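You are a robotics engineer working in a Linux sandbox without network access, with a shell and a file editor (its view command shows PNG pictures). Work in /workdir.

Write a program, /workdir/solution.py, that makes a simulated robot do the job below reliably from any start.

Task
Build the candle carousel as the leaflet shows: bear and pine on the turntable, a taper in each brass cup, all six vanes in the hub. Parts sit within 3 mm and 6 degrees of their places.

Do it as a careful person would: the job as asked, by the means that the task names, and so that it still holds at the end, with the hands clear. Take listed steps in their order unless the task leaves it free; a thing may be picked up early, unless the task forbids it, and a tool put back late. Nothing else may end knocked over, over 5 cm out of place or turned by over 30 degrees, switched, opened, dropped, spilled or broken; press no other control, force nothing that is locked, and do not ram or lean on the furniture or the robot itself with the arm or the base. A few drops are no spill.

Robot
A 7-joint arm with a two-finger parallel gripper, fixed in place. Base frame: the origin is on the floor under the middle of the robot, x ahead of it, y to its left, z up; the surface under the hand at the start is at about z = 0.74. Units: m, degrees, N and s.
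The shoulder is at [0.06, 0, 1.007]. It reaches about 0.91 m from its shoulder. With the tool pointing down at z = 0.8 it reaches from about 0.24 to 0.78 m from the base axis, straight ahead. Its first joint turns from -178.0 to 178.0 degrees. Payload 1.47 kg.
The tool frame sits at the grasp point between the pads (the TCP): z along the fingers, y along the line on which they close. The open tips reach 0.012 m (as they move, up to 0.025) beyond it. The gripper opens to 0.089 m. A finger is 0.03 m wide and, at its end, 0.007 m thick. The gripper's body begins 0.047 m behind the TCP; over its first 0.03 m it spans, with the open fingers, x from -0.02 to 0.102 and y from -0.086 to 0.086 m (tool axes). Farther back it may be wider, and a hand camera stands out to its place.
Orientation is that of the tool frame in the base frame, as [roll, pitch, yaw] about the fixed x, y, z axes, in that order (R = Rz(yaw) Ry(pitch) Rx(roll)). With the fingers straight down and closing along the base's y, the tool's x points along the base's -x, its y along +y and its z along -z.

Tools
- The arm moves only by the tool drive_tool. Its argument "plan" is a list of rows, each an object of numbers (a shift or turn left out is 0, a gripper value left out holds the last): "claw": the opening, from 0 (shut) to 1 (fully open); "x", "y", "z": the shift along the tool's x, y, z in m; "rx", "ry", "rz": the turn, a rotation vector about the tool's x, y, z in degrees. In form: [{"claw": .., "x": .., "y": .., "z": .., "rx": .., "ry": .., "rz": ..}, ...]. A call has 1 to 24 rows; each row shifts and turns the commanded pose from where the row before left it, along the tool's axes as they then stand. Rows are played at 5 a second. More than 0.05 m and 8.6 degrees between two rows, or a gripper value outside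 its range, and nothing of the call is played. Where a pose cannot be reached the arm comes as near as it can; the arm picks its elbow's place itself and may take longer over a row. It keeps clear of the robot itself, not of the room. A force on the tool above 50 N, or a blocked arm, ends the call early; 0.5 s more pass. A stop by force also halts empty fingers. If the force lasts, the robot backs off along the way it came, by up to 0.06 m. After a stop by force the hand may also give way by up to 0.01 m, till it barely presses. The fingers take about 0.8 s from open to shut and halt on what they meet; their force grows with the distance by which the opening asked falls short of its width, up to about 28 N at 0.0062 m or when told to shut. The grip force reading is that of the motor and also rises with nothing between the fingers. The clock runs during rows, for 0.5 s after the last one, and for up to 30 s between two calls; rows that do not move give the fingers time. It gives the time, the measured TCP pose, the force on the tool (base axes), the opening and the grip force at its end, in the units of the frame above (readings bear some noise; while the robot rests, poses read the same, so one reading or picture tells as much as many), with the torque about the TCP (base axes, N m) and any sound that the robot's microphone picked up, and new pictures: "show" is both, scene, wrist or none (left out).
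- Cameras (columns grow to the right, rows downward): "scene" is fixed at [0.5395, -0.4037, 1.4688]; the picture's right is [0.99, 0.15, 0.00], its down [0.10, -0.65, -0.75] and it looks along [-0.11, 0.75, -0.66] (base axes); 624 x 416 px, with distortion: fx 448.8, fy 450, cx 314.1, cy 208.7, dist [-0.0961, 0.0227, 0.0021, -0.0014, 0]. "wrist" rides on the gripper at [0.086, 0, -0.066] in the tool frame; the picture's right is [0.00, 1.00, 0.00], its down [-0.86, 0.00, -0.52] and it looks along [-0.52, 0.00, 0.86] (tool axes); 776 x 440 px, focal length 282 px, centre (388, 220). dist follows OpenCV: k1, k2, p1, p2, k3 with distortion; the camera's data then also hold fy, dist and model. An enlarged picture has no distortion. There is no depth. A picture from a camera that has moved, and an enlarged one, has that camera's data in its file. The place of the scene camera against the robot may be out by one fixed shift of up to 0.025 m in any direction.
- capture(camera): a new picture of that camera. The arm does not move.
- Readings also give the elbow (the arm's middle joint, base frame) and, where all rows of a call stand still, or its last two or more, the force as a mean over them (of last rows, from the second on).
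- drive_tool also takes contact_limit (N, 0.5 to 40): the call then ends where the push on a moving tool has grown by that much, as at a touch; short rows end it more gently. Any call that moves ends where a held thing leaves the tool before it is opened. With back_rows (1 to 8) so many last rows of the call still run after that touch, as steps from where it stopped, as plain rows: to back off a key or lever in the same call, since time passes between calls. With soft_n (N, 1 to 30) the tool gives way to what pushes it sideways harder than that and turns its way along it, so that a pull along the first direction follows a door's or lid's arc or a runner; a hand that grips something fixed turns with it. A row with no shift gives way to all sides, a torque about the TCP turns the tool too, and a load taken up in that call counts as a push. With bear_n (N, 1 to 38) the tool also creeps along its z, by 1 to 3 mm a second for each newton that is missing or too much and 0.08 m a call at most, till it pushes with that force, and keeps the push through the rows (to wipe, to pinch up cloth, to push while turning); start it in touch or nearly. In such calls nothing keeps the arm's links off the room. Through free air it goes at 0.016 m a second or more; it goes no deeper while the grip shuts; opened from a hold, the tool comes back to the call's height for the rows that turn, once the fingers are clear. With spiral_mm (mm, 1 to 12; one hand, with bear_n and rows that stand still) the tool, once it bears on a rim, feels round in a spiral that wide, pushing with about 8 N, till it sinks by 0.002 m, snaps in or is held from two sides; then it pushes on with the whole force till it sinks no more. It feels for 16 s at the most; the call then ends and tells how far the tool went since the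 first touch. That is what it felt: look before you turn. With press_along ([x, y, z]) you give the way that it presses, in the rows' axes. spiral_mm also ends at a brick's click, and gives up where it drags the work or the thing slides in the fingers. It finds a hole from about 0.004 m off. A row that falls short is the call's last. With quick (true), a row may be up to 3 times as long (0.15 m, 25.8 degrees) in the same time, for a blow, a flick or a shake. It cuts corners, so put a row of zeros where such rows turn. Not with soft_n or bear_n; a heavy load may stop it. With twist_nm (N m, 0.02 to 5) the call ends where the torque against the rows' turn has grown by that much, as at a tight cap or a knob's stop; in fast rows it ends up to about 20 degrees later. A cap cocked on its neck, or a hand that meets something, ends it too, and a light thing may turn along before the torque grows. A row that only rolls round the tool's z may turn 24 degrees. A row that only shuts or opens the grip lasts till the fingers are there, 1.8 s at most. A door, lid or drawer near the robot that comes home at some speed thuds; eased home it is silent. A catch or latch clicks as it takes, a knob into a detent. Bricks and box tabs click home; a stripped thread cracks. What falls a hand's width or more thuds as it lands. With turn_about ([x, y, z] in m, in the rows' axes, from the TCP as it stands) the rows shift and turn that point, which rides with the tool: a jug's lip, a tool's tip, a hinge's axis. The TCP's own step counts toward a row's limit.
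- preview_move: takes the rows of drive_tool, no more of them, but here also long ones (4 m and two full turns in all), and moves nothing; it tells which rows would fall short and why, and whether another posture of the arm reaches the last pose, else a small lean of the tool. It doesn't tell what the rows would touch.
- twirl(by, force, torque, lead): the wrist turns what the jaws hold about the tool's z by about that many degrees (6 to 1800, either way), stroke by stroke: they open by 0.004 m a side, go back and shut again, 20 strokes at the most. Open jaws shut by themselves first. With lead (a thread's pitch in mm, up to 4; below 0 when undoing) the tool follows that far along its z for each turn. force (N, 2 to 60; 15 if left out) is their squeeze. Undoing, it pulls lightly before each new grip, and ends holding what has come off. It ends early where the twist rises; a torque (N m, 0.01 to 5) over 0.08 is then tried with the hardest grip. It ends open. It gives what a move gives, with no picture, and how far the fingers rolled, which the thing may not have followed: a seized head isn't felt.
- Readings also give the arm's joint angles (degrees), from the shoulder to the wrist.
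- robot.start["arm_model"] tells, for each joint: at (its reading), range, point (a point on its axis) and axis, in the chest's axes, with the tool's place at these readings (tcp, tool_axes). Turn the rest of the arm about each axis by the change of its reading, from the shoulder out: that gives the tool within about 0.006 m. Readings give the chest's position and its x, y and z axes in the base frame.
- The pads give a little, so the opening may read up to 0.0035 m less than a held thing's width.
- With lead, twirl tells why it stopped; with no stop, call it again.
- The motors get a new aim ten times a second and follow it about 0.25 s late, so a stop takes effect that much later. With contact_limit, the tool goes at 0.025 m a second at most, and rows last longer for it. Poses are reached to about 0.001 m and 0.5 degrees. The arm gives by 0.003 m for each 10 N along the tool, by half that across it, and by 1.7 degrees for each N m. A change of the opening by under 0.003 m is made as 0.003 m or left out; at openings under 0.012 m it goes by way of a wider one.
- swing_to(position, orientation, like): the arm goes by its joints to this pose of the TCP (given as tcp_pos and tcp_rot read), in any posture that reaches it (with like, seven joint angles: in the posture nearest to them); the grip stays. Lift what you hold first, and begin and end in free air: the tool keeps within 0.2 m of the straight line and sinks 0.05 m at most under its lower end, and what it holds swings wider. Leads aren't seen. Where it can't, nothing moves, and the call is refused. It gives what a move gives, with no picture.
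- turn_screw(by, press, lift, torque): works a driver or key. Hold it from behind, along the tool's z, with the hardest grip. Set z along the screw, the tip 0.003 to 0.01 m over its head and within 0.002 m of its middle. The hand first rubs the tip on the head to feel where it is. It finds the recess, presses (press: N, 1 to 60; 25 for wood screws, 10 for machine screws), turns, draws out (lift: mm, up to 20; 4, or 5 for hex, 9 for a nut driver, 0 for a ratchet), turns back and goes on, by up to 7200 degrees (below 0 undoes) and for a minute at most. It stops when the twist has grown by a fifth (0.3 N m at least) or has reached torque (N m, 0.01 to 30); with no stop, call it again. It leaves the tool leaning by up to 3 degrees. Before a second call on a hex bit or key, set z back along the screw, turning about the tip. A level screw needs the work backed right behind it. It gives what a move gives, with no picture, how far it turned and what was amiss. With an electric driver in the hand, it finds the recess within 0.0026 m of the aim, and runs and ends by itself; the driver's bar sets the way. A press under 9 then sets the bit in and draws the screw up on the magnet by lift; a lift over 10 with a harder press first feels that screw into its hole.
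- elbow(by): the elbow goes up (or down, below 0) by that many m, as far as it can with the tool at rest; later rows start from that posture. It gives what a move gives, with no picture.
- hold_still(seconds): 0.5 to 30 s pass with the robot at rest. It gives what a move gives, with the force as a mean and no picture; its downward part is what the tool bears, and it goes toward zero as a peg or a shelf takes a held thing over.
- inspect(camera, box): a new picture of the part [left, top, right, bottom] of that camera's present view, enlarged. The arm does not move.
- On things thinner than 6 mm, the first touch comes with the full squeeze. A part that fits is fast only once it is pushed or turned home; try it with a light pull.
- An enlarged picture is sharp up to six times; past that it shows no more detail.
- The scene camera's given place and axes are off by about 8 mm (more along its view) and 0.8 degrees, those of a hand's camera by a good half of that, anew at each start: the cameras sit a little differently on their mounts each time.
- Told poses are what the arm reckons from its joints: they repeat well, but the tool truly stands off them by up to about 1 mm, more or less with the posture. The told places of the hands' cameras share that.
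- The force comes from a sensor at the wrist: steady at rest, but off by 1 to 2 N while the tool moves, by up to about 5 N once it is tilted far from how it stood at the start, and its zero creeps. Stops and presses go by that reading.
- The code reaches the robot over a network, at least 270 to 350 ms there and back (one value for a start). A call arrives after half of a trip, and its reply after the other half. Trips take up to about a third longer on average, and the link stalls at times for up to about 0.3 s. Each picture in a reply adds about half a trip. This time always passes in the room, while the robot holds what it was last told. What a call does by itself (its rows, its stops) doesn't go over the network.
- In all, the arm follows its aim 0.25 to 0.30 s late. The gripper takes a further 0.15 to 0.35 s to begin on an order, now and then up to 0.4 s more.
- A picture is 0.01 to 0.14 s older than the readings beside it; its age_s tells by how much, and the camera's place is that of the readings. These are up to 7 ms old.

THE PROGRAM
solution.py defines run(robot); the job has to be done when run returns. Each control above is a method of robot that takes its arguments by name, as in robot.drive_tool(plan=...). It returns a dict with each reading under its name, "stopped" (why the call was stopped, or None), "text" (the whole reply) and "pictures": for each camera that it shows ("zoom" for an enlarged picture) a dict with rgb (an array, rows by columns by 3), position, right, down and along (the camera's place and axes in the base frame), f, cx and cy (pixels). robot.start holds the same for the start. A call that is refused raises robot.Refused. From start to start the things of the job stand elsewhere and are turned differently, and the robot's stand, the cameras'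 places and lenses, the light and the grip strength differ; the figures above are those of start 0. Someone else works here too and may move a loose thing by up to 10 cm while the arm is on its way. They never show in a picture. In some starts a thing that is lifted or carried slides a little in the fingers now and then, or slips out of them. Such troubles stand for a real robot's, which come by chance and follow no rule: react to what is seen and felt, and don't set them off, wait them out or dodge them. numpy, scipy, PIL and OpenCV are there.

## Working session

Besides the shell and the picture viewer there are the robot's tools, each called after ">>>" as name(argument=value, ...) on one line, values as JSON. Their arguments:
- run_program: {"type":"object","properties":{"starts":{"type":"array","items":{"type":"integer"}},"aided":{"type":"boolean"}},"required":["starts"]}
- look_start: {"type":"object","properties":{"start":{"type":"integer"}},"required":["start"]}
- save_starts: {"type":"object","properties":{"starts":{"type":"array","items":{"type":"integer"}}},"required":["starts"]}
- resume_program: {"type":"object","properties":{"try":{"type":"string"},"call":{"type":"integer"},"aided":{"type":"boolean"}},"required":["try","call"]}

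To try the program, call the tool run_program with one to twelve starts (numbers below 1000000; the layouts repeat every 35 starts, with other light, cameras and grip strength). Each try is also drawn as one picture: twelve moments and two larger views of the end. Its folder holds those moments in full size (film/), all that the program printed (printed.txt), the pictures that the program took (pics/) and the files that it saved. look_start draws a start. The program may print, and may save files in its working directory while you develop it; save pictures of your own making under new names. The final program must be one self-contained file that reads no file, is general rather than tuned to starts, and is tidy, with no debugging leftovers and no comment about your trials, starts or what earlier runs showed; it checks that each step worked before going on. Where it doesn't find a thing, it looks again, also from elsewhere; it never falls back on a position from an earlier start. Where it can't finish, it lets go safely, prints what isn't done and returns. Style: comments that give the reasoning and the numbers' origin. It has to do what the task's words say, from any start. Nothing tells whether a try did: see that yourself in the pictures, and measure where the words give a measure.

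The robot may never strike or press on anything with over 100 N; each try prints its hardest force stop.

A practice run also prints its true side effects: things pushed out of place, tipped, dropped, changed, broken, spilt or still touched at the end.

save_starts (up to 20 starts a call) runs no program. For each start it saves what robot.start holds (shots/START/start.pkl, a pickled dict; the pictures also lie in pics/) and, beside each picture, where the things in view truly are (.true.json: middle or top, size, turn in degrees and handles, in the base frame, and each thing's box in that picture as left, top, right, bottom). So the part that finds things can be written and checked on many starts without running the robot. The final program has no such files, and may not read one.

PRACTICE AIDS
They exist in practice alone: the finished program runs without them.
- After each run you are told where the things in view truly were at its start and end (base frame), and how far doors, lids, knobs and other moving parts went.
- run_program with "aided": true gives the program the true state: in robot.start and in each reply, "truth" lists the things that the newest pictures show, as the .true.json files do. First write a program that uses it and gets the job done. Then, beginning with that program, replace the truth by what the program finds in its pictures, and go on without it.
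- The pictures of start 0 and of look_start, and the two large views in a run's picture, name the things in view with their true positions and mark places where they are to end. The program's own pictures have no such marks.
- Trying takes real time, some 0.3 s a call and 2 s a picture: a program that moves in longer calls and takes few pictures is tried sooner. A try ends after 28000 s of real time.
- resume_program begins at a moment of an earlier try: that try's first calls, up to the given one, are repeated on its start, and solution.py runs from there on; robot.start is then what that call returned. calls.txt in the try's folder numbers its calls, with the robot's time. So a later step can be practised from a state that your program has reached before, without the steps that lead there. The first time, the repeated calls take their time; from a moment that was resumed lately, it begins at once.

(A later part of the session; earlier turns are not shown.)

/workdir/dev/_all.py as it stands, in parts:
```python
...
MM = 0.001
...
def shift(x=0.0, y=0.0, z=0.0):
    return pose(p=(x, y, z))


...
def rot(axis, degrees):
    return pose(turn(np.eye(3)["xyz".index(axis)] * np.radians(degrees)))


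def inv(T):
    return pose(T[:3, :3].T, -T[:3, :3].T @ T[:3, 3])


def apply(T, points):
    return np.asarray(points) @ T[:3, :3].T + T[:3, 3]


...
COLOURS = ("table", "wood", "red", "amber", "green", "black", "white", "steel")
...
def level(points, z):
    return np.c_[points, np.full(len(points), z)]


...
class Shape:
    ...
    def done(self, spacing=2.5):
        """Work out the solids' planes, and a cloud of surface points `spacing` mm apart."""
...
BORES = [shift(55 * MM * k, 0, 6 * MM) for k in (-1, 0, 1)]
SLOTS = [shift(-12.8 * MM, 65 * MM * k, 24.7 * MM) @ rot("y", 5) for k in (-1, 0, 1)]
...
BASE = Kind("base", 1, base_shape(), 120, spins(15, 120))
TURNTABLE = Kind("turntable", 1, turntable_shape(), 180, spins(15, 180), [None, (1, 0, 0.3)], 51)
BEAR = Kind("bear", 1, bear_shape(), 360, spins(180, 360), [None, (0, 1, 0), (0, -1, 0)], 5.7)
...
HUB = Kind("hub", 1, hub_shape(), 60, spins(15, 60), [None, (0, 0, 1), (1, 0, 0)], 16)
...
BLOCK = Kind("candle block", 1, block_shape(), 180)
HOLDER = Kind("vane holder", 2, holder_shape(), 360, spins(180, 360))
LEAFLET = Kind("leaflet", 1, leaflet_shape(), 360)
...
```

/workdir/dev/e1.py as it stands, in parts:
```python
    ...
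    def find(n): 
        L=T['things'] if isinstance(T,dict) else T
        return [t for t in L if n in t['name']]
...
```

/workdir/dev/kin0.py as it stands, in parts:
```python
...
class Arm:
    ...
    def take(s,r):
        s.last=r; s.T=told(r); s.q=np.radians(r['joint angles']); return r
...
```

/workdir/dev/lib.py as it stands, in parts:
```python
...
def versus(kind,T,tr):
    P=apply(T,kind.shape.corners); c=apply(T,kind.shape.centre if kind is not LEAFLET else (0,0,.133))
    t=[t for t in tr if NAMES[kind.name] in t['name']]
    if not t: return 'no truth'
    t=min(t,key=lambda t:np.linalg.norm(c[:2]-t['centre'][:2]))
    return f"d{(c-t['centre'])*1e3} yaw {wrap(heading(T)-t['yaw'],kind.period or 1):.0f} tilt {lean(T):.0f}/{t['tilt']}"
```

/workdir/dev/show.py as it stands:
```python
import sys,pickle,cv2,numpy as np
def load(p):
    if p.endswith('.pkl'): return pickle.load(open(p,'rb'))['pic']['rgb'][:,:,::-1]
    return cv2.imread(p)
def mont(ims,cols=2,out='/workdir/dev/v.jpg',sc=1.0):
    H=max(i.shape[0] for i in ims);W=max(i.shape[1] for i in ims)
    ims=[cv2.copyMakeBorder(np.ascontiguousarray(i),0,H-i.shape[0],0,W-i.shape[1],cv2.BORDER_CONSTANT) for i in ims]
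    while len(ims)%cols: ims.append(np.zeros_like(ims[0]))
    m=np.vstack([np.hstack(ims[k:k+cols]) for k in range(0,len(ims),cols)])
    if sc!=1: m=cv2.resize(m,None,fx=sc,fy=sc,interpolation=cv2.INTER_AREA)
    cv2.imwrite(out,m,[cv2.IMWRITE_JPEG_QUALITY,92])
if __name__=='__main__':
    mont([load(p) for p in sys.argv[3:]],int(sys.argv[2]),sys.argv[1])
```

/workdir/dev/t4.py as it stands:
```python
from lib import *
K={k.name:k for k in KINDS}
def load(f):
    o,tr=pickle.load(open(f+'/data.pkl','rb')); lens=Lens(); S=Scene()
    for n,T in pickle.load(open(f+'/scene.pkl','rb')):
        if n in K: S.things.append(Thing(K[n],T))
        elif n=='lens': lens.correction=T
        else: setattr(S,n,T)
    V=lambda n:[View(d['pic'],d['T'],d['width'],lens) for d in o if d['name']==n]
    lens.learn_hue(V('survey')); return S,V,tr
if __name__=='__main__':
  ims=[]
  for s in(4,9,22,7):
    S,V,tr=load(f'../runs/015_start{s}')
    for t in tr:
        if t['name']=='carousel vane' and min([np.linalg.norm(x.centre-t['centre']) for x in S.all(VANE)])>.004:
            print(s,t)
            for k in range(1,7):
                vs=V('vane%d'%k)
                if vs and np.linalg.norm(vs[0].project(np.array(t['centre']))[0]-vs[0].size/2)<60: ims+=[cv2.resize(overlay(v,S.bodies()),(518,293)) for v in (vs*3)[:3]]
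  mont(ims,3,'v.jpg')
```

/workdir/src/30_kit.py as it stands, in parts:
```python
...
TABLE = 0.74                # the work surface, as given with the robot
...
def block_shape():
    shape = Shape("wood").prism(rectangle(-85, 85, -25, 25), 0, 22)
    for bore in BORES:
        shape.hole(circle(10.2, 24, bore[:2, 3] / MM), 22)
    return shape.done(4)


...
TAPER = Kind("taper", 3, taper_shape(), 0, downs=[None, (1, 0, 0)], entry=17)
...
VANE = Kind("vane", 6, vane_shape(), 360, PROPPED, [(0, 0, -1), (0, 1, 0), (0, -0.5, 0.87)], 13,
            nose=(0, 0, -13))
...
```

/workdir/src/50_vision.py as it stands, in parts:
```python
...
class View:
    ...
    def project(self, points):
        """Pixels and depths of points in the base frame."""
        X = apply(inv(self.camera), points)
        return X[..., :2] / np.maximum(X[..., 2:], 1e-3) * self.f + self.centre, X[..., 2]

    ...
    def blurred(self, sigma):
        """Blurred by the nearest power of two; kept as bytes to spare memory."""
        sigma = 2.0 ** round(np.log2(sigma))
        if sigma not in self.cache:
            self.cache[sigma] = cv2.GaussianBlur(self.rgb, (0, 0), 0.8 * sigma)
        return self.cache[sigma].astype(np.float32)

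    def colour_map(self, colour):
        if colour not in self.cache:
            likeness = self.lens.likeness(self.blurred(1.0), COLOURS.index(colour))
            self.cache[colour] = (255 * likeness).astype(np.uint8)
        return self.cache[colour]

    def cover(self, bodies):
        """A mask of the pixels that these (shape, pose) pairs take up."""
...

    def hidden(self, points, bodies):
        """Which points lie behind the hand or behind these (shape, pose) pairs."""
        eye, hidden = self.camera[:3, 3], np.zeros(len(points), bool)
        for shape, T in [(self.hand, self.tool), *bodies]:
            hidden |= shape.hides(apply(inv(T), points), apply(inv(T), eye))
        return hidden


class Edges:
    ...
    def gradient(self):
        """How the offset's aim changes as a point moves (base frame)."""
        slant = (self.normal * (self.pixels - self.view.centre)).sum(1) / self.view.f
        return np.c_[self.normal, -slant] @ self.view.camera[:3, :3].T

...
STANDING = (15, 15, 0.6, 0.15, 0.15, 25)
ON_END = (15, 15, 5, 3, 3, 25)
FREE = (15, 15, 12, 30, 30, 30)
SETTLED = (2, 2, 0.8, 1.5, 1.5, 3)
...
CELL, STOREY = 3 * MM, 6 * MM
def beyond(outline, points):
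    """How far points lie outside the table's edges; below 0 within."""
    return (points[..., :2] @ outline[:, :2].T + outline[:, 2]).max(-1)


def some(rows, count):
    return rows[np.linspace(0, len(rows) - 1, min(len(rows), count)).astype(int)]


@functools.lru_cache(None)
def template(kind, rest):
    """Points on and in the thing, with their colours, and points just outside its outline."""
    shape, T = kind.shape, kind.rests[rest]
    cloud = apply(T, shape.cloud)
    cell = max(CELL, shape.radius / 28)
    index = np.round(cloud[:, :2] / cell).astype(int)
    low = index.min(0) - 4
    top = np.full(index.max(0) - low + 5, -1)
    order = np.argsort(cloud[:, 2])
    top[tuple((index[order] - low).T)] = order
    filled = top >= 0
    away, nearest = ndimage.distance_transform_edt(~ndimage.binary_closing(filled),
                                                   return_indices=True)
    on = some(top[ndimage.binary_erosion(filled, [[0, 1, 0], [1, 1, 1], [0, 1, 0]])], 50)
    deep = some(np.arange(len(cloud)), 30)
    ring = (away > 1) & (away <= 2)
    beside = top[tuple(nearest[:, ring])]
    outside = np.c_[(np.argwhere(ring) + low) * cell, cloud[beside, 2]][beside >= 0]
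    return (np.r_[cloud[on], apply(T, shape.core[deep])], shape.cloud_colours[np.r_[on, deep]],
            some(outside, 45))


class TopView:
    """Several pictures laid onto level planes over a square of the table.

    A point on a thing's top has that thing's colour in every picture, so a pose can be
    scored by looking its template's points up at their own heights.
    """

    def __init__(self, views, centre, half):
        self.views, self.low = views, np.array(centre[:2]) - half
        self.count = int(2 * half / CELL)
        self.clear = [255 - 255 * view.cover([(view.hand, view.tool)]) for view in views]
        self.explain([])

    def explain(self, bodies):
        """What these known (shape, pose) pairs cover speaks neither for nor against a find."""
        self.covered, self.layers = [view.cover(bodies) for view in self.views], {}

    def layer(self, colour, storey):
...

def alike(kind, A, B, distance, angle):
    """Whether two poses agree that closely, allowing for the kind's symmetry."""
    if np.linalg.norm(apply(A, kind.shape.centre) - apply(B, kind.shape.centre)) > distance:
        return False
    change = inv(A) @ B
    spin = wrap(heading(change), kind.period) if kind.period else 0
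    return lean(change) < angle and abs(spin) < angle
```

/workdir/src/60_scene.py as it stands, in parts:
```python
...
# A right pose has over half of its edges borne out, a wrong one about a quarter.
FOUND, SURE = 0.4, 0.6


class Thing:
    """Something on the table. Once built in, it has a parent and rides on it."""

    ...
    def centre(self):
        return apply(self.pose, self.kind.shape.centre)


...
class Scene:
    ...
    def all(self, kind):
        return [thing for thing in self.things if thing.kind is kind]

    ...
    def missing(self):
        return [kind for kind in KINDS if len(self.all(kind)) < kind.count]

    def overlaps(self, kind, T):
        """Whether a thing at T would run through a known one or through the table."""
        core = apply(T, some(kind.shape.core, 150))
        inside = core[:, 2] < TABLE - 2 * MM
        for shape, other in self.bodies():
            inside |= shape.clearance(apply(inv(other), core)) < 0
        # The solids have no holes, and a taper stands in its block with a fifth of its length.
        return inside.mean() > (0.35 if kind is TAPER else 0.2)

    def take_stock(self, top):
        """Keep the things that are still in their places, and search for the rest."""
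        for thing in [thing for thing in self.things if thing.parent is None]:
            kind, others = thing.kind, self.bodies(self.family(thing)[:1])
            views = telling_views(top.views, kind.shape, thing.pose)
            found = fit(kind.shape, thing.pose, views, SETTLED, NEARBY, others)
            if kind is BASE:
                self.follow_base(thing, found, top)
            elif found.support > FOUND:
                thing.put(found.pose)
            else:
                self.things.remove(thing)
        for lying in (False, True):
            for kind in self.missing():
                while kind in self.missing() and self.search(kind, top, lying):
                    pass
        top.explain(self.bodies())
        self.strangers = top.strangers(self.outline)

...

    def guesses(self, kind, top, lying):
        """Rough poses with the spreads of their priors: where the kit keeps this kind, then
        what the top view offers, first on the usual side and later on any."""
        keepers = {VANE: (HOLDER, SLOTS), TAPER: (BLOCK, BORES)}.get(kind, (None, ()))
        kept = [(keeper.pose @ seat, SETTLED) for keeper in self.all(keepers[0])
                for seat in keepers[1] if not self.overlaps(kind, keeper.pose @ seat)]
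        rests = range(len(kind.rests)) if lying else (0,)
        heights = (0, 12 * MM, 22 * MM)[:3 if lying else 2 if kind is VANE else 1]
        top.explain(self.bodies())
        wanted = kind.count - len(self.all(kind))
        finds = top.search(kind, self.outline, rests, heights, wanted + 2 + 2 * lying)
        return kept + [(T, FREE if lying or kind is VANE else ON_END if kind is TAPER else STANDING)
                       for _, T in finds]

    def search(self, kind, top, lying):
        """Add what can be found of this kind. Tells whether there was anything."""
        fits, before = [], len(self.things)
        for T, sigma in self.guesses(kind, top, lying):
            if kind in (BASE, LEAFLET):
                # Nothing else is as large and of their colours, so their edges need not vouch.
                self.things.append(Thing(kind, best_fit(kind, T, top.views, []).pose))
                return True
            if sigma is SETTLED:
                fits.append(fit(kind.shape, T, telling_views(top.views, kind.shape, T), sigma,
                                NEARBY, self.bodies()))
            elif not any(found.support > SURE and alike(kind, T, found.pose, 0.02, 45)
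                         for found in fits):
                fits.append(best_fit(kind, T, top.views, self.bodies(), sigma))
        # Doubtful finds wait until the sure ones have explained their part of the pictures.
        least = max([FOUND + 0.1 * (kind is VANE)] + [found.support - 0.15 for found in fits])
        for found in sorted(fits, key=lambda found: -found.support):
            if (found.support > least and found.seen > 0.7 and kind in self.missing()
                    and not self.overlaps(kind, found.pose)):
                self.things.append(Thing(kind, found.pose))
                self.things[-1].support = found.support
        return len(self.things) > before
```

View /workdir/dev/v.jpg

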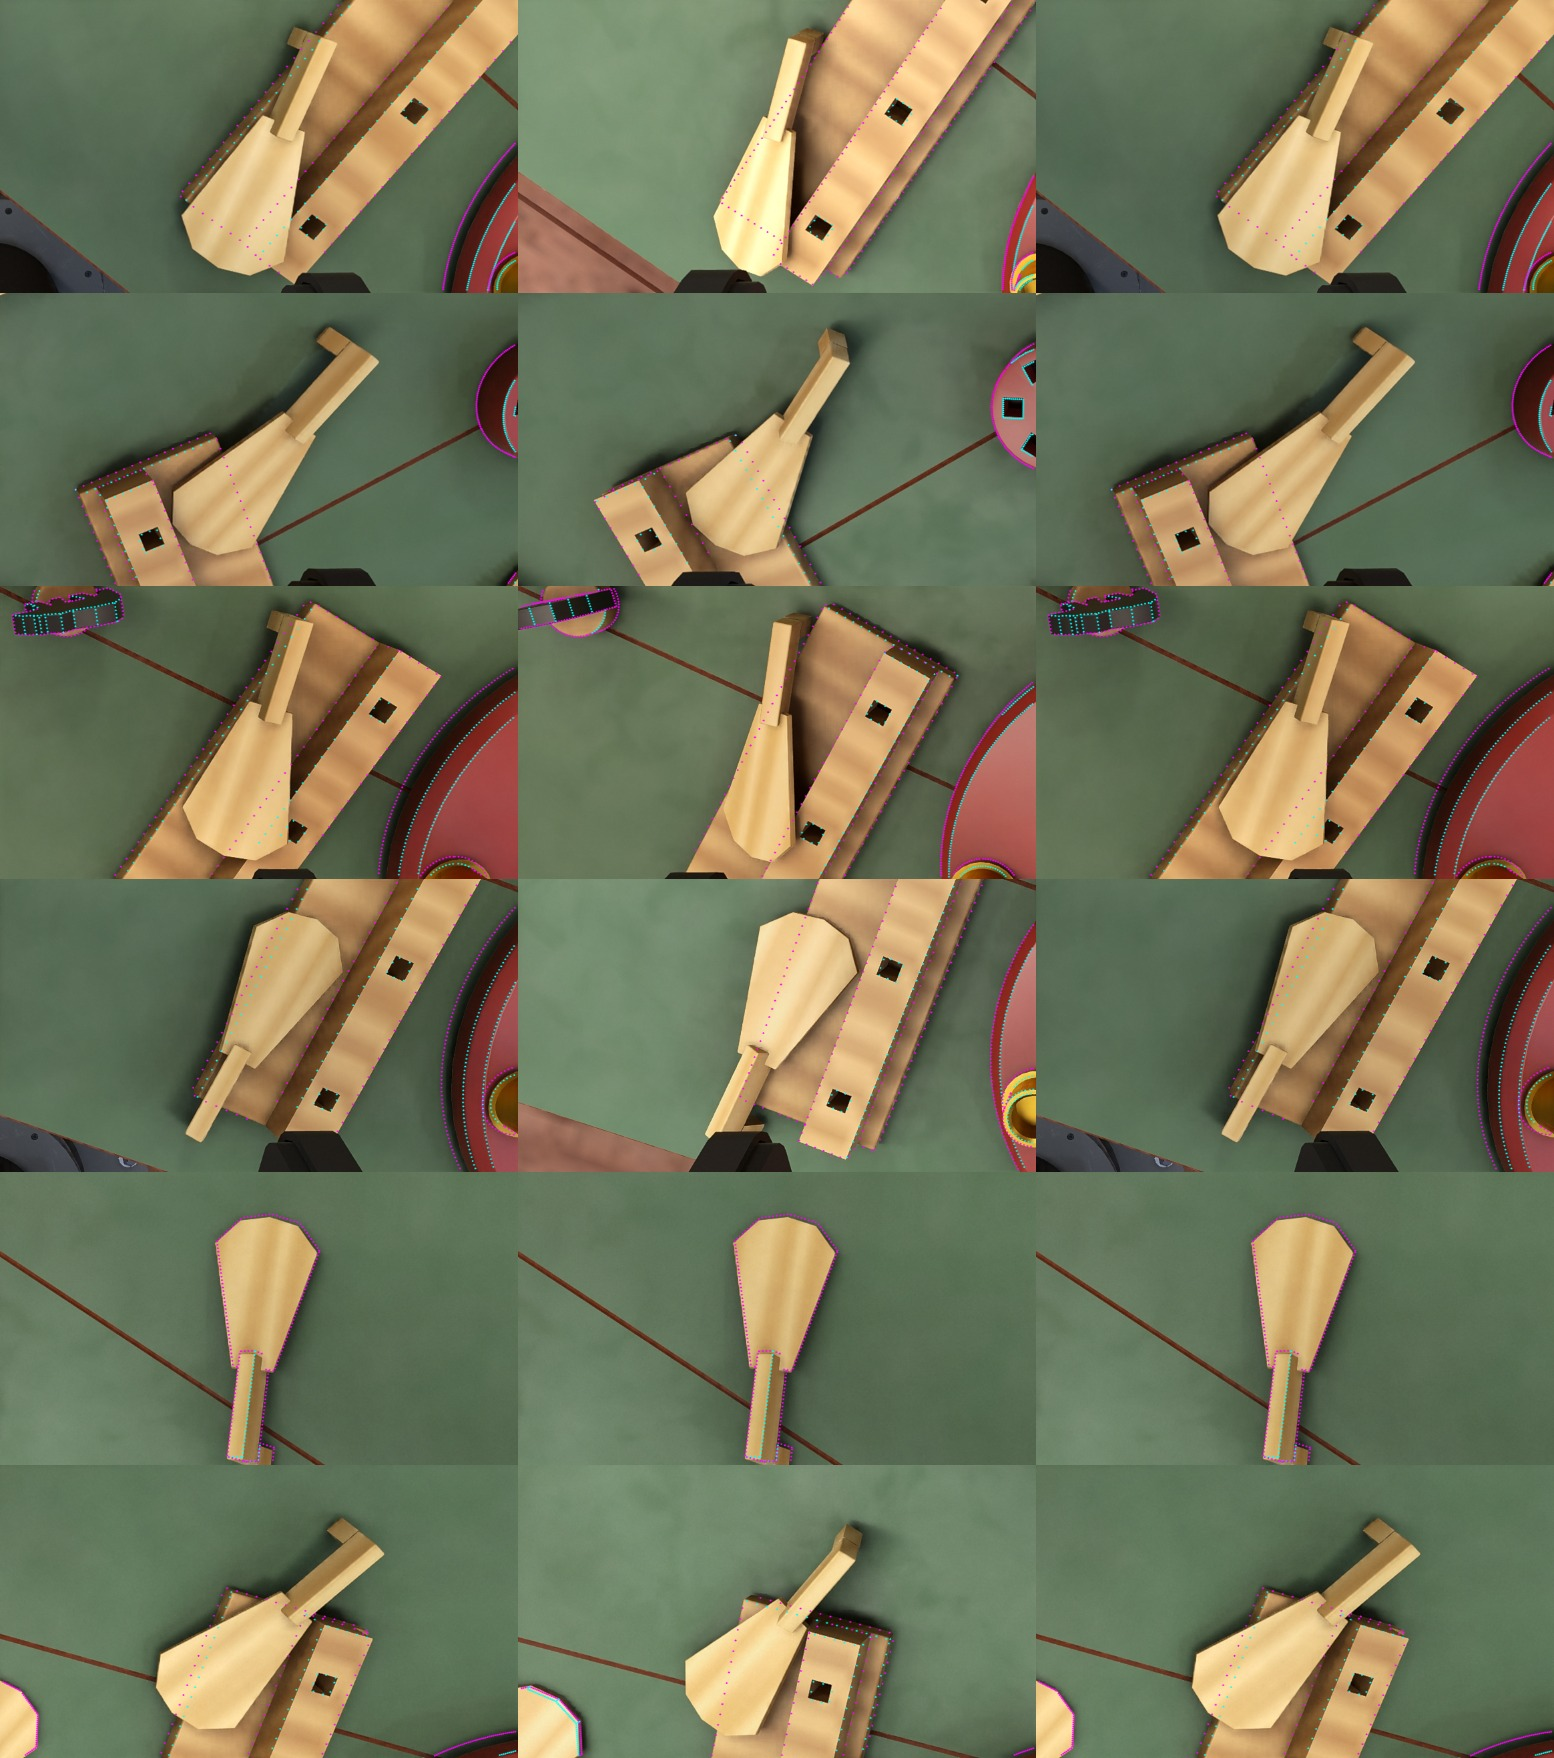

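```bash
cd /workdir && python3 - <<'E'
s=open('src/50_vision.py').read()
a=s.index('@functools.lru_cache(None)\ndef template'); b=s.index('def alike')
s=s[:a]+'''@functools.lru_cache(None)
def template(kind, rest):
    """Points on and in the thing with their colours, and points of its outline from above
    with the doubled angles of their normals (as complex numbers)."""
    shape, T = kind.shape, kind.rests[rest]
    cloud = apply(T, shape.cloud)
    cell = max(CELL, shape.radius / 28)
    index = np.round(cloud[:, :2] / cell).astype(int)
    index -= index.min(0) - 4
    top = np.full(index.max(0) + 5, -1)
    order = np.argsort(cloud[:, 2])
    top[tuple(index[order].T)] = order
    filled = ndimage.binary_closing(top >= 0)
    inner = ndimage.binary_erosion(filled)
    on, deep = some(top[inner & (top >= 0)], 45), some(np.arange(len(cloud)), 25)
    rim = filled & ~inner & (top >= 0)
    dx, dy = np.gradient(ndimage.gaussian_filter(filled * 1.0, 1.2))
    normals = np.exp(2j * np.arctan2(dy, dx))
    return (np.r_[cloud[on], apply(T, shape.core[deep])], shape.cloud_colours[np.r_[on, deep]],
            some(cloud[top[rim]], 60), some(normals[rim], 60))


class TopView:
    """Several pictures laid onto level planes (storeys) over a square of the table.

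    A point of a thing has that thing's colour in every picture, and a point of its outline
    lies on an edge, so a pose is scored by looking its template up at the points' own heights.
    """

    def __init__(self, views, centre, half):
        self.views, self.low = views, np.array(centre[:2]) - half
        self.count = int(2 * half / CELL)
        self.clear = [1 - view.cover([(view.hand, view.tool)]) for view in views]
        self.lasting = {}
        self.explain([])

    def explain(self, bodies):
        """Name the (shape, pose) pairs that are known, so that they are not found again."""
        self.covered, self.passing = [view.cover(bodies) for view in self.views], {}

    def flatten(self, view, image, storey):
        M = inv(view.camera) @ shift(*self.low, TABLE + storey * STOREY)
        H = np.array([[view.f, 0, view.centre[0]], [0, view.f, view.centre[1]], [0, 0, 1]])
        H = H @ np.c_[M[:3, 1] * CELL, M[:3, 0] * CELL, M[:3, 3]]
        flat = cv2.warpPerspective(image.astype(np.float32), H, (self.count, self.count),
                                   flags=cv2.INTER_LINEAR | cv2.WARP_INVERSE_MAP)
        steps = np.arange(self.count, dtype=np.float32)
        flat[H[2, 0] * steps + H[2, 1] * steps[:, None] + H[2, 2] < 0.02] = 0
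        return flat

    def layer(self, name, storey):
        """The number of pictures that show a cell ("clear"), or the share of them in which it has
        a colour, is "known", or has a colour and is not known ("new" and the colour)."""
        store = self.passing if name == "known" or name.startswith("new ") else self.lasting
        if (name, storey) not in store:
            total = 0
            for view, clear, covered in zip(self.views, self.clear, self.covered):
                image = (1 if name == "clear" else covered if name == "known"
                         else view.colour_map(name.split()[-1]) / np.float32(255))
                total += self.flatten(view, image * clear * (1 - covered * ("new" in name)), storey)
            store[name, storey] = total if name == "clear" else total / self.witnesses(storey)
        return store[name, storey]

    def witnesses(self, storey):
        return np.maximum(self.layer("clear", storey), 1)

    def body_layer(self, colour, storey):
        """How well each cell would do for a new thing. One picture that shows another colour
        clears it, hence the squares; over a known thing the right colour counts for half."""
        if (colour, storey) not in self.passing:
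            unknown = np.maximum(1 - self.layer("known", storey), 0.4)
            self.passing[colour, storey] = np.maximum(
                (self.layer("new " + colour, storey) / unknown) ** 2,
                0.5 * self.layer(colour, storey) ** 2)
        return self.passing[colour, storey]

    def edge_layer(self, storey):
        """Edges as complex numbers: strength from 0 to 1, and the doubled angle of the normal."""
        if ("edges", storey) not in self.lasting:
            total = 0
            for view, clear in zip(self.views, self.clear):
                flat = np.log(self.flatten(view, view.blurred(1.0), storey) + 20)
                slope = cv2.Sobel(flat, -1, 0, 1) + 1j * cv2.Sobel(flat, -1, 1, 0)
                # Half the strength is reached at a step of about 7 % in brightness.
                edges = (slope ** 2).sum(2) / ((np.abs(slope) ** 2).sum(2) + 0.15)
                total += edges * cv2.erode(self.flatten(view, clear, storey), np.ones((3, 3)))
            self.lasting["edges", storey] = total / self.witnesses(storey)
        return self.lasting["edges", storey]

    def table_outline(self):
        """The four edges of the largest green patch's rectangle, as outward line equations."""
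        green = ndimage.binary_opening(self.layer("table", 0) > 0.5, np.ones((3, 3)))
        labels, _ = ndimage.label(ndimage.binary_closing(green, np.ones((5, 5))))
        largest = np.argmax(np.bincount(labels.ravel())[1:]) + 1
        places = np.argwhere(labels == largest) * CELL + self.low
        return ConvexHull(cv2.boxPoints(cv2.minAreaRect(places.astype(np.float32)))).equations

    def strangers(self, outline):
        """Columns of points, 90 mm high, where something unknown stands on the table."""
        odd = np.ones((self.count, self.count), bool)
        for storey in (0, 2):
            odd &= self.layer("table", storey) + self.layer("known", storey) < 0.25
            odd &= self.layer("clear", storey) > 2
        places = np.argwhere(ndimage.binary_opening(odd, np.ones((6, 6)))[::2, ::2])
        places = places * 2 * CELL + self.low
        places = places[beyond(outline, places) < -0.015]
        return np.vstack([level(places, TABLE + z * MM) for z in range(0, 91, 10)])

    def search(self, kind, outline, rests=(0,), heights=(0,), most=6):
        """The likeliest poses, best first, with their scores (1 at the most)."""
        finds = []
        for rest, height in itertools.product(rests, heights):
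            finds += self.scan(kind, rest, height, outline, most)
        kept = []
        for score, T in sorted(finds, key=lambda find: -find[0]):
            if len(kept) < most and not any(alike(kind, T, other, 0.3 * kind.shape.radius, 25)
                                            for _, other in kept):
                kept.append((score, T))
        return kept

    def scan(self, kind, rest, height, outline, most):
        within, colours, rim, normals = template(kind, rest)
        storeys = np.round((np.r_[within, rim][:, 2] + height) / STOREY).astype(int)
        storeys = np.where(storeys > 8, storeys // 3 * 3 + 1, storeys)
        bodies = [self.body_layer(COLOURS[colour], storey) for colour, storey in zip(colours, storeys)]
        edges = [self.edge_layer(storey) for storey in storeys[len(within):]]
        # The thing can only be near cells that show its main colour.
        middle = np.median(within, axis=0)
        main = self.body_layer(COLOURS[np.bincount(colours).argmax()], int(np.median(storeys)))
        cells = np.argwhere(ndimage.maximum_filter(main, 7) > 0.3)
        stride = 1 + int(kind.shape.radius / 0.11)
        cells = cells[(beyond(outline, cells * CELL + self.low) < 0.02) & (cells % stride == 0).all(1)]
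        if not len(cells):
            return []
        points, flat, finds = np.r_[within, rim] - middle, cells @ (self.count, 1), []
        for yaw in np.arange(0, 360 if rest else kind.period or 1, 6 if kind.shape.radius > 0.05 else 12):
            hops = np.round(apply(rot("z", yaw), points)[:, :2] / CELL).astype(int) @ (self.count, 1)
            body = sum(layer.take(flat + hop, mode="clip") for layer, hop in zip(bodies, hops))
            # Edges are only worth looking up where the colours agree.
            near = np.argsort(-body)[:max(400, len(body) // 4)]
            turned = np.conj(normals * np.exp(2j * np.radians(yaw)))
            edge = sum((layer.take(flat[near] + hop, mode="clip") * normal).real
                       for layer, hop, normal in zip(edges, hops[len(within):], turned))
            score = 0.5 * body[near] / len(within) + 0.5 * edge / len(rim)
            for _ in range(most):
                cell = cells[near[score.argmax()]]
                finds.append((float(score.max()), shift(*(cell * CELL + self.low), TABLE + height)
                              @ rot("z", yaw) @ shift(*-middle[:2]) @ kind.rests[rest]))
                score[np.abs(cells[near] - cell).max(1) * CELL < 0.3 * kind.shape.radius] = -9
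        return [find for find in finds if find[0] > 0.25]


'''+s[b:]
open('src/50_vision.py','w').write(s)
s=open('src/30_kit.py').read()
s=s.replace('''bore[:2, 3] / MM), 22)
    return shape.done(4)''','''bore[:2, 3] / MM), 22)
    return shape.done(3)''')
open('src/30_kit.py','w').write(s)
s=open('src/60_scene.py').read()
s=s.replace('''        finds = top.search(kind, self.outline, rests, heights, wanted + 2 + 2 * lying)
        return kept + [(T, FREE if lying or kind is VANE else ON_END if kind is TAPER else STANDING)
                       for _, T in finds]
''','''        finds = [T for _, T in top.search(kind, self.outline, rests, heights, 20)
                 if not self.overlaps(kind, T, 2)]
        sigma = FREE if lying or kind is VANE else ON_END if kind is TAPER else STANDING
        return kept + [(T, sigma) for T in finds[:wanted + 2 + 2 * lying]]
''')
s=s.replace("def overlaps(self, kind, T):","def overlaps(self, kind, T, leeway=1):")
s=s.replace("return inside.mean() > (0.35 if kind is TAPER else 0.2)","return inside.mean() > leeway * (0.35 if kind is TAPER else 0.2)")
open('src/60_scene.py','w').write(s)
E
cd dev; export OMP_NUM_THREADS=1; python3 t3.py ../runs/014_start33 ../runs/015_start{4,9,22,2} > a.txt 2>&1 &  python3 t3.py ../runs/015_start{5,7,12,16,30} >b.txt 2>&1; wait; cat a.txt b.txt | awk '/start7 /{s=1;print;next} /start12/{s=0} !s'
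```

```text
../runs/014_start33 72 s missing ['vane holder', 'candle block', 'bear', 'vane'] strangers 786 [[1.0, 4.0], [3.0, 3.0], [3.0, 4.0], [3.0, 5.0], [4.0, 4.0], [4.0, 5.0], [4.0, 6.0], [5.0, 0.0], [5.0, 1.0], [6.0, 0.0], [6.0, 1.0], [6.0, 2.0], [7.0, -1.0], [7.0, 2.0], [7.0, 3.0], [8.0, 1.0], [8.0, 2.0]] supports bas0 lea0 tur68 hub74 tap53 tap52 tap51 pin60 van65 van52 van51
     taper 0.52 d[-306.   286.3   -2.4] yaw 0 tilt 0/0
     vane 0.65 d[345.  211.6  23.6] yaw -167 tilt 71/33
     vane 0.52 d[431.4 149.7   8.5] yaw 19 tilt 138/33
     vane 0.51 d[371.5 222.4  15.7] yaw 53 tilt 22/33
../runs/015_start4 49 s missing ['vane'] strangers 35 [[8.0, 2.0], [8.0, 3.0]] supports bas0 lea0 tur66 hub68 tap59 tap52 tap45 van69 van60 can75 bea55 pin53 van85 van75 van73
../runs/015_start9 47 s missing ['vane'] strangers 0 [] supports bas0 lea0 tur71 hub75 tap54 tap52 tap51 van75 van71 can81 bea55 pin52 van83 van83 van79 van70
../runs/015_start22 55 s missing ['vane'] strangers 467 [[3.0, 5.0], [4.0, 5.0], [5.0, 0.0], [5.0, 1.0], [5.0, 2.0], [5.0, 4.0], [5.0, 5.0], [6.0, 1.0], [6.0, 2.0], [7.0, 2.0], [7.0, 3.0]] supports bas0 lea0 tur68 hub78 tap55 tap54 tap54 van67 bea57 pin60 van43 can84
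     vane holder 0.43 d[559.2 282.3  16.1] yaw -80 tilt 9/0
../runs/015_start2 34 s missing ['bear'] strangers 0 [] supports bas0 lea0 tur75 hub80 tap54 tap51 tap50 van77 van69 can78 pin61 van88 van79 van79 van78 van77 van75
../runs/015_start5 48 s missing ['bear'] strangers 207 [[5.0, 1.0], [6.0, 1.0], [6.0, 2.0], [7.0, 2.0]] supports bas0 lea0 tur69 hub74 tap55 tap53 tap51 van73 pin58 van42 can79 van80 van80 van77 van75 van74 van72
     vane holder 0.42 d[479.3 349.   13.1] yaw -88 tilt 4/0
     candle block 0.79 d[ 0.9 -1.8  0.4] yaw -0 tilt 1/0
     vane 0.72 d[ 0.3 -1.8  6.8] yaw -0 tilt 175/5
../runs/015_start7 58 s missing ['bear', 'vane'] strangers 43 [[1.0, 4.0], [2.0, 4.0], [7.0, 1.0], [7.0, 2.0]] supports bas0 lea0 tur60 hub62 tap45 tap44 tap41 van59 van50 can69 pin52 van69 van67 van62
../runs/015_start12 49 s missing ['bear'] strangers 0 [] supports bas0 lea0 tur70 hub73 tap54 tap53 tap50 van82 van70 can77 pin56 van82 van81 van80 van76 van76 van66
     vane 0.66 d[ 3.7 -2.1  8.4] yaw -3 tilt 94/101
../runs/015_start16 31 s missing [] strangers 277 [[5.0, 1.0], [5.0, 2.0], [6.0, 1.0], [6.0, 2.0], [7.0, 2.0]] supports bas0 lea0 tur68 hub76 tap51 tap49 tap43 van52 van76 can76 bea57 pin65 van85 van83 van82 van81 van81 van77
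     vane holder 0.52 d[515.5 345.8   0. ] yaw -88 tilt 0/0
../runs/015_start30 53 s missing ['bear', 'vane'] strangers 100 [[5.0, -2.0], [6.0, -2.0], [6.0, 3.0], [6.0, 4.0]] supports bas0 lea0 tur67 hub71 tap55 tap52 tap52 van76 van73 can71 pin55 van84 van78 van72
     turntable 0.67 d[-2.1  1.9  0.5] yaw 2 tilt 0/0
     pine 0.55 d[-1.5  2.4 -0.2] yaw 2 tilt 0/0
     vane 0.72 d[-0.8  1.9 -0.7] yaw -0 tilt 36/33
```

```bash
cd /workdir/dev; cat > t5.py <<'E'
from lib import *
from t4 import load
S,V,tr=load('../runs/014_start33'); vs=V('survey'); top=TopView(vs,(0.45,0.2),0.85)
top.explain([t.body for t in S.things if t.kind in (BASE,LEAFLET,TURNTABLE,HUB)])
for kind in (HOLDER,BEAR):
    for s,T in top.search(kind,S.outline,most=4): print(kind.name,round(s,2),versus(kind,T,tr))
E=top.edge_layer(2); 
im=cv2.cvtColor(np.dstack([(np.angle(E)%(2*np.pi))*90/np.pi,np.full(E.shape,255),np.abs(E)*255]).astype(np.uint8),cv2.COLOR_HSV2BGR)
b=np.repeat((np.clip(top.body_layer('wood',2),0,1)*255).astype(np.uint8)[...,None],3,2)
mont([im[100:500,100:500],b[100:500,100:500]],2,'v.jpg',2)
E
python3 t5.py
```

```text
vane holder 0.8 d[-1.1 -0.7  0. ] yaw 0 tilt 0/0
vane holder 0.8 d[0.2 0.1 0. ] yaw 4 tilt 0/0
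vane holder 0.75 d[2.9 3.3 0. ] yaw 178 tilt 0/0
vane holder 0.75 d[5.1 5.7 0. ] yaw -180 tilt 0/0
bear 0.5 d[-1.4  0.9  0. ] yaw 5 tilt 0/0
bear 0.46 d[-6.6  2.1  0. ] yaw -175 tilt 0/0
bear 0.39 d[ -54.5 -278.7    0. ] yaw 125 tilt 0/0
bear 0.37 d[ 2.4 -0.9  0. ] yaw -175 tilt 0/0
```

View /workdir/dev/v.jpg

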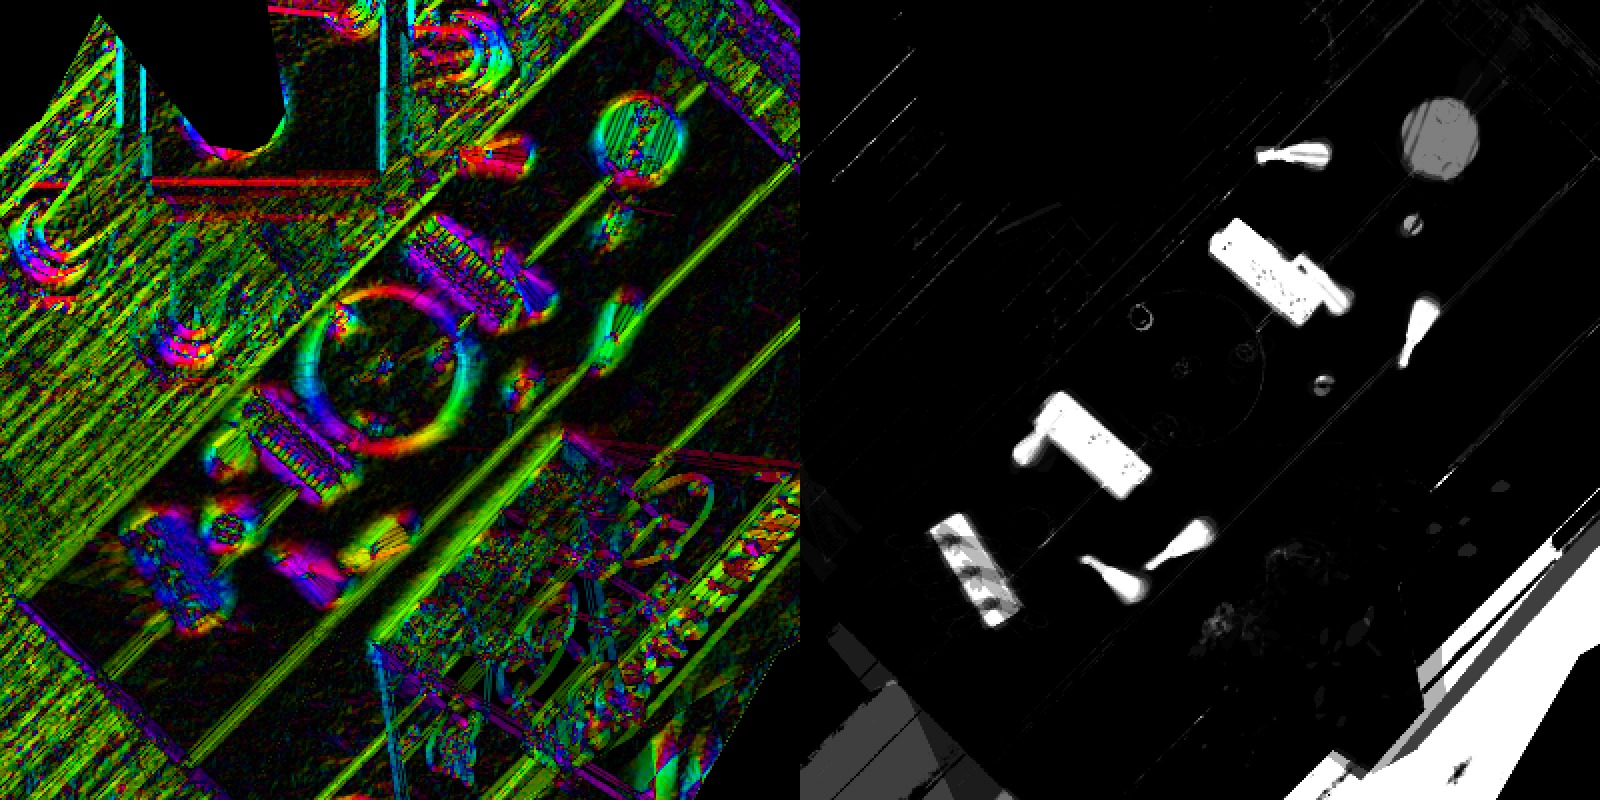

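```bash
cd /workdir && python3 - <<'E'
s=open('src/50_vision.py').read()
a=s.index('@functools.lru_cache(None)\ndef template'); b=s.index('class TopView')
s=s[:a]+'''Template = collections.namedtuple("Template", "within colours outside rim normals")


@functools.lru_cache(None)
def template(kind, rest):
    """Points on and in the thing with their colours, points just outside its outline from
    above, and points of that outline with the doubled angles of their normals."""
    shape, T = kind.shape, kind.rests[rest]
    cloud = apply(T, shape.cloud)
    cell = max(CELL, shape.radius / 28)
    index = np.round(cloud[:, :2] / cell).astype(int)
    low = index.min(0) - 4
    top = np.full(index.max(0) - low + 5, -1)
    order = np.argsort(cloud[:, 2])
    top[tuple((index[order] - low).T)] = order
    filled = top >= 0
    inner = ndimage.binary_erosion(ndimage.binary_closing(filled))
    on, deep = some(top[inner & filled], 50), some(np.arange(len(cloud)), 30)
    away, nearest = ndimage.distance_transform_edt(~filled, return_indices=True)
    ring = (away > 1) & (away <= 2)
    outside = np.c_[(np.argwhere(ring) + low) * cell, cloud[top[tuple(nearest[:, ring])], 2]]
    dx, dy = np.gradient(ndimage.gaussian_filter(filled * 1.0, 1.2))
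    return Template(np.r_[cloud[on], apply(T, shape.core[deep])], shape.cloud_colours[np.r_[on, deep]],
                    some(outside, 45), some(cloud[top[filled & ~inner]], 70),
                    some(2 * np.arctan2(dy, dx)[filled & ~inner], 70))


'''+s[b:]
a=s.index('    def explain(self'); b=s.index('    def table_outline')
s=s[:a]+'''    def explain(self, bodies):
        """Name the (shape, pose) pairs that are known, so that they are not found again."""
        self.bodies, self.passing = bodies, {}
        self.covered = [view.cover(bodies) for view in self.views]

    def to_pixels(self, view, storey):
        """The homography from (column, row) of a storey's cells to the view's pixels."""
        M = inv(view.camera) @ shift(*self.low, TABLE + storey * STOREY)
        H = np.array([[view.f, 0, view.centre[0]], [0, view.f, view.centre[1]], [0, 0, 1]])
        return H @ np.c_[M[:3, 1] * CELL, M[:3, 0] * CELL, M[:3, 3]]

    def layer(self, name, storey):
        """The number of pictures that show a cell ("clear"), or the share of them in which it has
        a colour, is "known", or has a colour and is not known ("new" and the colour)."""
        store = self.passing if name == "known" or name.startswith("new ") else self.lasting
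        if (name, storey) not in store:
            total, steps = 0, np.arange(self.count, dtype=np.float32)
            for view, clear, covered in zip(self.views, self.clear, self.covered):
                image = (1 if name == "clear" else covered if name == "known"
                         else view.colour_map(name.split()[-1]) / np.float32(255))
                image = (image * clear * (1 - covered * ("new" in name))).astype(np.float32)
                H = self.to_pixels(view, storey)
                ahead = H[2, 0] * steps + H[2, 1] * steps[:, None] + H[2, 2] > 0.02
                total += ahead * cv2.warpPerspective(image, H, ahead.shape,
                                                     flags=cv2.INTER_LINEAR | cv2.WARP_INVERSE_MAP)
            store[name, storey] = total if name == "clear" else total / self.witnesses(storey)
        return store[name, storey]

    def witnesses(self, storey):
        return np.maximum(self.layer("clear", storey), 1)

    def new_share(self, colour, storey):
        """Like the colour's layer, but pictures with a known thing in the way have no say."""
        return self.layer("new " + colour, storey) / np.maximum(1 - self.layer("known", storey), 0.3)

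    def edge_layer(self, storey):
        """Edges that no known thing explains: complex numbers with their normals' doubled angles."""
        if "lines" not in self.passing:
            self.passing["lines"] = [view.lines(self.bodies) for view in self.views]
        if ("edges", storey) not in self.passing:
            total = 0
            for view, lines in zip(self.views, self.passing["lines"]):
                flat = lines @ np.linalg.inv(self.to_pixels(view, storey)).T
                flat = flat[..., 1::-1] / flat[..., 2:]
                flat = flat[((flat > 0) & (flat < self.count - 1)).all((1, 2))]
                along = (flat[:, 1] - flat[:, 0]) @ (1, 1j)
                grid = np.zeros((self.count, self.count), np.complex64)
                np.add.at(grid, tuple(flat[:, 0].round().astype(int).T), -along ** 2 / np.abs(along))
                # Spread over a cell to each side, a lone line comes to a strength of about 1.
                grid = 2.5 * ndimage.gaussian_filter(grid, 0.9, truncate=2)
                total += grid / np.maximum(np.abs(grid), 1)
            self.passing["edges", storey] = total / self.witnesses(storey)
        return self.passing["edges", storey]

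'''+s[b:]
a=s.index('    def search(self, kind, outline'); b=s.index('def alike')
s=s[:a]+'''    def search(self, kind, outline, rests=(0,), heights=(0,), most=6, by_edges=False):
        """The likeliest poses, best first, with their scores (1 at the most)."""
        finds = []
        for rest, height in itertools.product(rests, heights):
            finds += self.scan(kind, rest, height, outline, most, by_edges)
        kept = []
        for score, T in sorted(finds, key=lambda find: -find[0]):
            if len(kept) < most and not any(alike(kind, T, other, 0.3 * kind.shape.radius, 25)
                                            for _, other in kept):
                kept.append((score, T))
        return kept

    def probes(self, form, height, by_edges):
        """(point, layer, weight) for a template; a complex weight turns with the thing."""
        def storey(point):
            index = round((point[2] + height) / STOREY)
            return index if index <= 8 else index // 3 * 3 + 1

        # One picture that shows another colour clears a cell, hence the powers.
        @functools.lru_cache(None)
        def body(colour, index):
            if by_edges:
                return 0.4 * self.layer(colour, index) ** 2
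            return self.new_share(colour, index) ** 2 + 0.3 * self.layer("known", index) ** 4

        main = COLOURS[np.bincount(form.colours).argmax()]
        beside = functools.lru_cache(None)(lambda index: self.new_share(main, index) ** 4)
        probes = [(point, body(COLOURS[colour], storey(point)), 1 / len(form.within))
                  for point, colour in zip(form.within, form.colours)]
        if by_edges:
            return probes + [(point, self.edge_layer(storey(point)), np.exp(-1j * normal) / len(form.rim))
                             for point, normal in zip(form.rim, form.normals)]
        return probes + [(point, beside(storey(point)), -0.8 / len(form.outside))
                         for point in form.outside]

    def scan(self, kind, rest, height, outline, most, by_edges):
        form = template(kind, rest)
        points, layers, weights = zip(*self.probes(form, height, by_edges))
        points = np.array(points)
        # The thing's middle can only be near cells that suit some of the points around it.
        middle = np.median(form.within, axis=0)
        central = np.argsort(np.linalg.norm(form.within - middle, axis=1))[:8]
        suits = np.mean([layers[k] for k in central], axis=0)
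        cells = np.argwhere(ndimage.maximum_filter(suits, 7) > (0.2 if by_edges else 0.35))
        stride = 1 + int(kind.shape.radius / 0.11)
        cells = cells[(beyond(outline, cells * CELL + self.low) < 0.02) & (cells % stride == 0).all(1)]
        if not len(cells):
            return []
        flat, finds = cells @ (self.count, 1), []
        for yaw in np.arange(0, 360 if rest else kind.period or 1, 6 if kind.shape.radius > 0.05 else 12):
            hops = np.round(apply(rot("z", yaw), points - middle)[:, :2] / CELL).astype(int)
            spin = np.exp(-2j * np.radians(yaw))
            score = sum((layer.take(flat + hop, mode="clip")
                         * (weight * spin if isinstance(weight, complex) else weight)).real
                        for layer, weight, hop in zip(layers, weights, hops @ (self.count, 1)))
            for _ in range(min(most, 8)):
                cell = cells[score.argmax()]
                finds.append((float(score.max()), shift(*(cell * CELL + self.low), TABLE + height)
                              @ rot("z", yaw) @ shift(*-middle[:2]) @ kind.rests[rest]))
                score[np.abs(cells - cell).max(1) * CELL < 0.4 * kind.shape.radius] = -9
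        return [find for find in finds if find[0] > 0.25]


'''+s[b:]
s=s.replace('''    def hidden(self, points, bodies):''','''    def lines(self, bodies):
        """Sharp edges other than those of the hand and of these (shape, pose) pairs: for each
        of their pixels, that pixel and one a step along the edge (homogeneous)."""
        logs = np.log(self.blurred(1.0) + 20)
        dx, dy = (cv2.Sobel(logs, -1, *order) for order in ((1, 0), (0, 1)))
        # An edge starts at a step of a fifth in brightness, and goes on down to a tenth.
        marks = cv2.Canny((1000 * dx).astype(np.int16), (1000 * dy).astype(np.int16), 300, 600,
                          L2gradient=True)
        marks[cv2.dilate(self.cover([(self.hand, self.tool)]), np.ones((5, 5))) > 0] = 0
        for shape, T in bodies:
            pixels, depth = self.project(apply(T, shape.edges[:, :6].reshape(-1, 2, 3)))
            cv2.polylines(marks, pixels[depth.min(1) > 0.02].round().astype(np.int32), False, 0, 3)
        rows, columns = np.nonzero(marks)
        normal = np.angle(((dx + 1j * dy)[rows, columns] ** 2).sum(1)) / 2
        pixels = np.c_[columns, rows, np.ones(len(rows))]
        return np.stack([pixels, pixels + np.c_[-np.sin(normal), np.cos(normal), 0 * rows]], 1)

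    def hidden(self, points, bodies):''')
open('src/50_vision.py','w').write(s)

s=open('src/60_scene.py').read()
s=s.replace('''        for lying in (False, True):
            for kind in self.missing():
                while kind in self.missing() and self.search(kind, top, lying):
                    pass
''','''        for effort in (USUAL, ON_WOOD, FALLEN):
            for kind in self.missing():
                while kind in self.missing() and self.search(kind, top, effort):
                    pass
''')
a=s.index('    def guesses'); b=s.index('    def search(')
s=s[:a]+'''    def guesses(self, kind, top, effort):
        """Rough poses with the spreads of their priors: where the kit keeps this kind, and then
        what the top view offers."""
        keeper, seats = {VANE: (HOLDER, SLOTS), TAPER: (BLOCK, BORES)}.get(kind, (None, ()))
        kept = [thing.pose @ seat for thing in self.all(keeper) for seat in seats]
        rests = range(len(kind.rests)) if effort == FALLEN else (0,)
        heights = (0, 12 * MM, 22 * MM)[:1 + (kind is VANE) + (effort != USUAL)]
        top.explain(self.bodies())
        finds = [T for _, T in top.search(kind, self.outline, rests, heights, 16, effort == ON_WOOD)
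                 if not self.overlaps(kind, T, 2)]
        sigma = FREE if effort == FALLEN or kind is VANE else ON_END if kind is TAPER else STANDING
        return ([(T, SETTLED) for T in kept if not self.overlaps(kind, T)]
                + [(T, sigma) for T in finds[:kind.count - len(self.all(kind)) + 2 + effort]])

'''+s[b:]
s=s.replace("def search(self, kind, top, lying):","def search(self, kind, top, effort):").replace("self.guesses(kind, top, lying)","self.guesses(kind, top, effort)")
s=s.replace('''FOUND, SURE = 0.4, 0.6
''','''FOUND, SURE = 0.4, 0.6
# How a thing is searched for: by colour as it usually stands, by its edges where it lies on
# something of its own colour, and on any of its sides.
USUAL, ON_WOOD, FALLEN = range(3)
''')
open('src/60_scene.py','w').write(s)
E
cd dev; export OMP_NUM_THREADS=1; python3 t3.py ../runs/014_start33 ../runs/015_start{4,9,22,2} > a.txt 2>&1 &  python3 t3.py ../runs/015_start{5,7,12,16,30} >b.txt 2>&1; wait; cat a.txt b.txt | awk '/start7 /{s=1;print;next} /start12/{s=0} !s'
```

```text
../runs/014_start33 39 s missing [] strangers 0 [] supports bas0 lea0 hub74 tap51 tap50 tap49 tur68 van76 van76 can70 bea56 pin60 van83 van80 van80 van80 van78 van75
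../runs/015_start4 40 s missing ['vane'] strangers 32 [[8.0, 2.0], [8.0, 3.0]] supports bas0 lea0 tur66 hub68 tap63 tap52 tap45 van69 van49 can75 bea55 pin52 van85 van78 van77 van75 van73
     vane holder 0.49 d[-13.5  -0.1  -0.1] yaw 1 tilt 0/0
../runs/015_start9 59 s missing ['vane'] strangers 0 [] supports bas0 lea0 tur70 hub75 tap54 tap52 tap52 van71 van75 can81 van85 van83 van80 van71 bea55 pin53 van75
../runs/015_start22 43 s missing [] strangers 0 [] supports bas0 lea0 hub78 tap55 tap54 tap52 van57 tur68 van79 van67 can83 bea57 pin61 van82 van82 van79 van78 van72
     vane 0.57 d[470.4 110.9  -5.1] yaw 103 tilt 33/33
../runs/015_start2 52 s missing ['bear'] strangers 0 [] supports bas0 lea0 tur74 hub80 tap53 tap51 tap51 van77 van69 van88 van79 can78 pin61 van79 van78 van75 van78
../runs/015_start5 38 s missing [] strangers 0 [] supports bas0 lea0 hub74 tap55 tap52 tap51 pin58 tur69 van77 van73 can77 bea54 van80 van80 van78 van77 van75 van74
../runs/015_start7 61 s missing ['bear', 'vane'] strangers 0 [] supports bas0 lea0 tur60 hub63 tap45 tap44 tap41 van58 can70 van71 van68 van62 van50 pin52 van74 van68
../runs/015_start12 57 s missing ['vane'] strangers 0 [] supports bas0 lea0 tur70 hub73 tap54 tap53 tap50 can78 pin56 van82 van80 van76 van82 van70 bea54 van81 van76
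../runs/015_start16 37 s missing [] strangers 0 [] supports bas0 lea0 hub76 tap51 tap49 tap44 pin65 tur68 van76 van72 can76 bea57 van85 van83 van82 van81 van81 van78
../runs/015_start30 60 s missing ['bear', 'vane'] strangers 0 [] supports bas0 lea0 tur67 hub70 tap53 tap53 tap52 van74 van75 can71 van83 pin54 van77 van77 van77 van72
     turntable 0.67 d[-2.1  2.   0.5] yaw 2 tilt 0/0
     pine 0.54 d[-1.4  2.4 -0.2] yaw 2 tilt 0/0
     vane 0.77 d[-0.5  2.6  0.5] yaw 1 tilt 35/33
     vane 0.72 d[-0.8  1.9 -0.8] yaw -0 tilt 36/33
```

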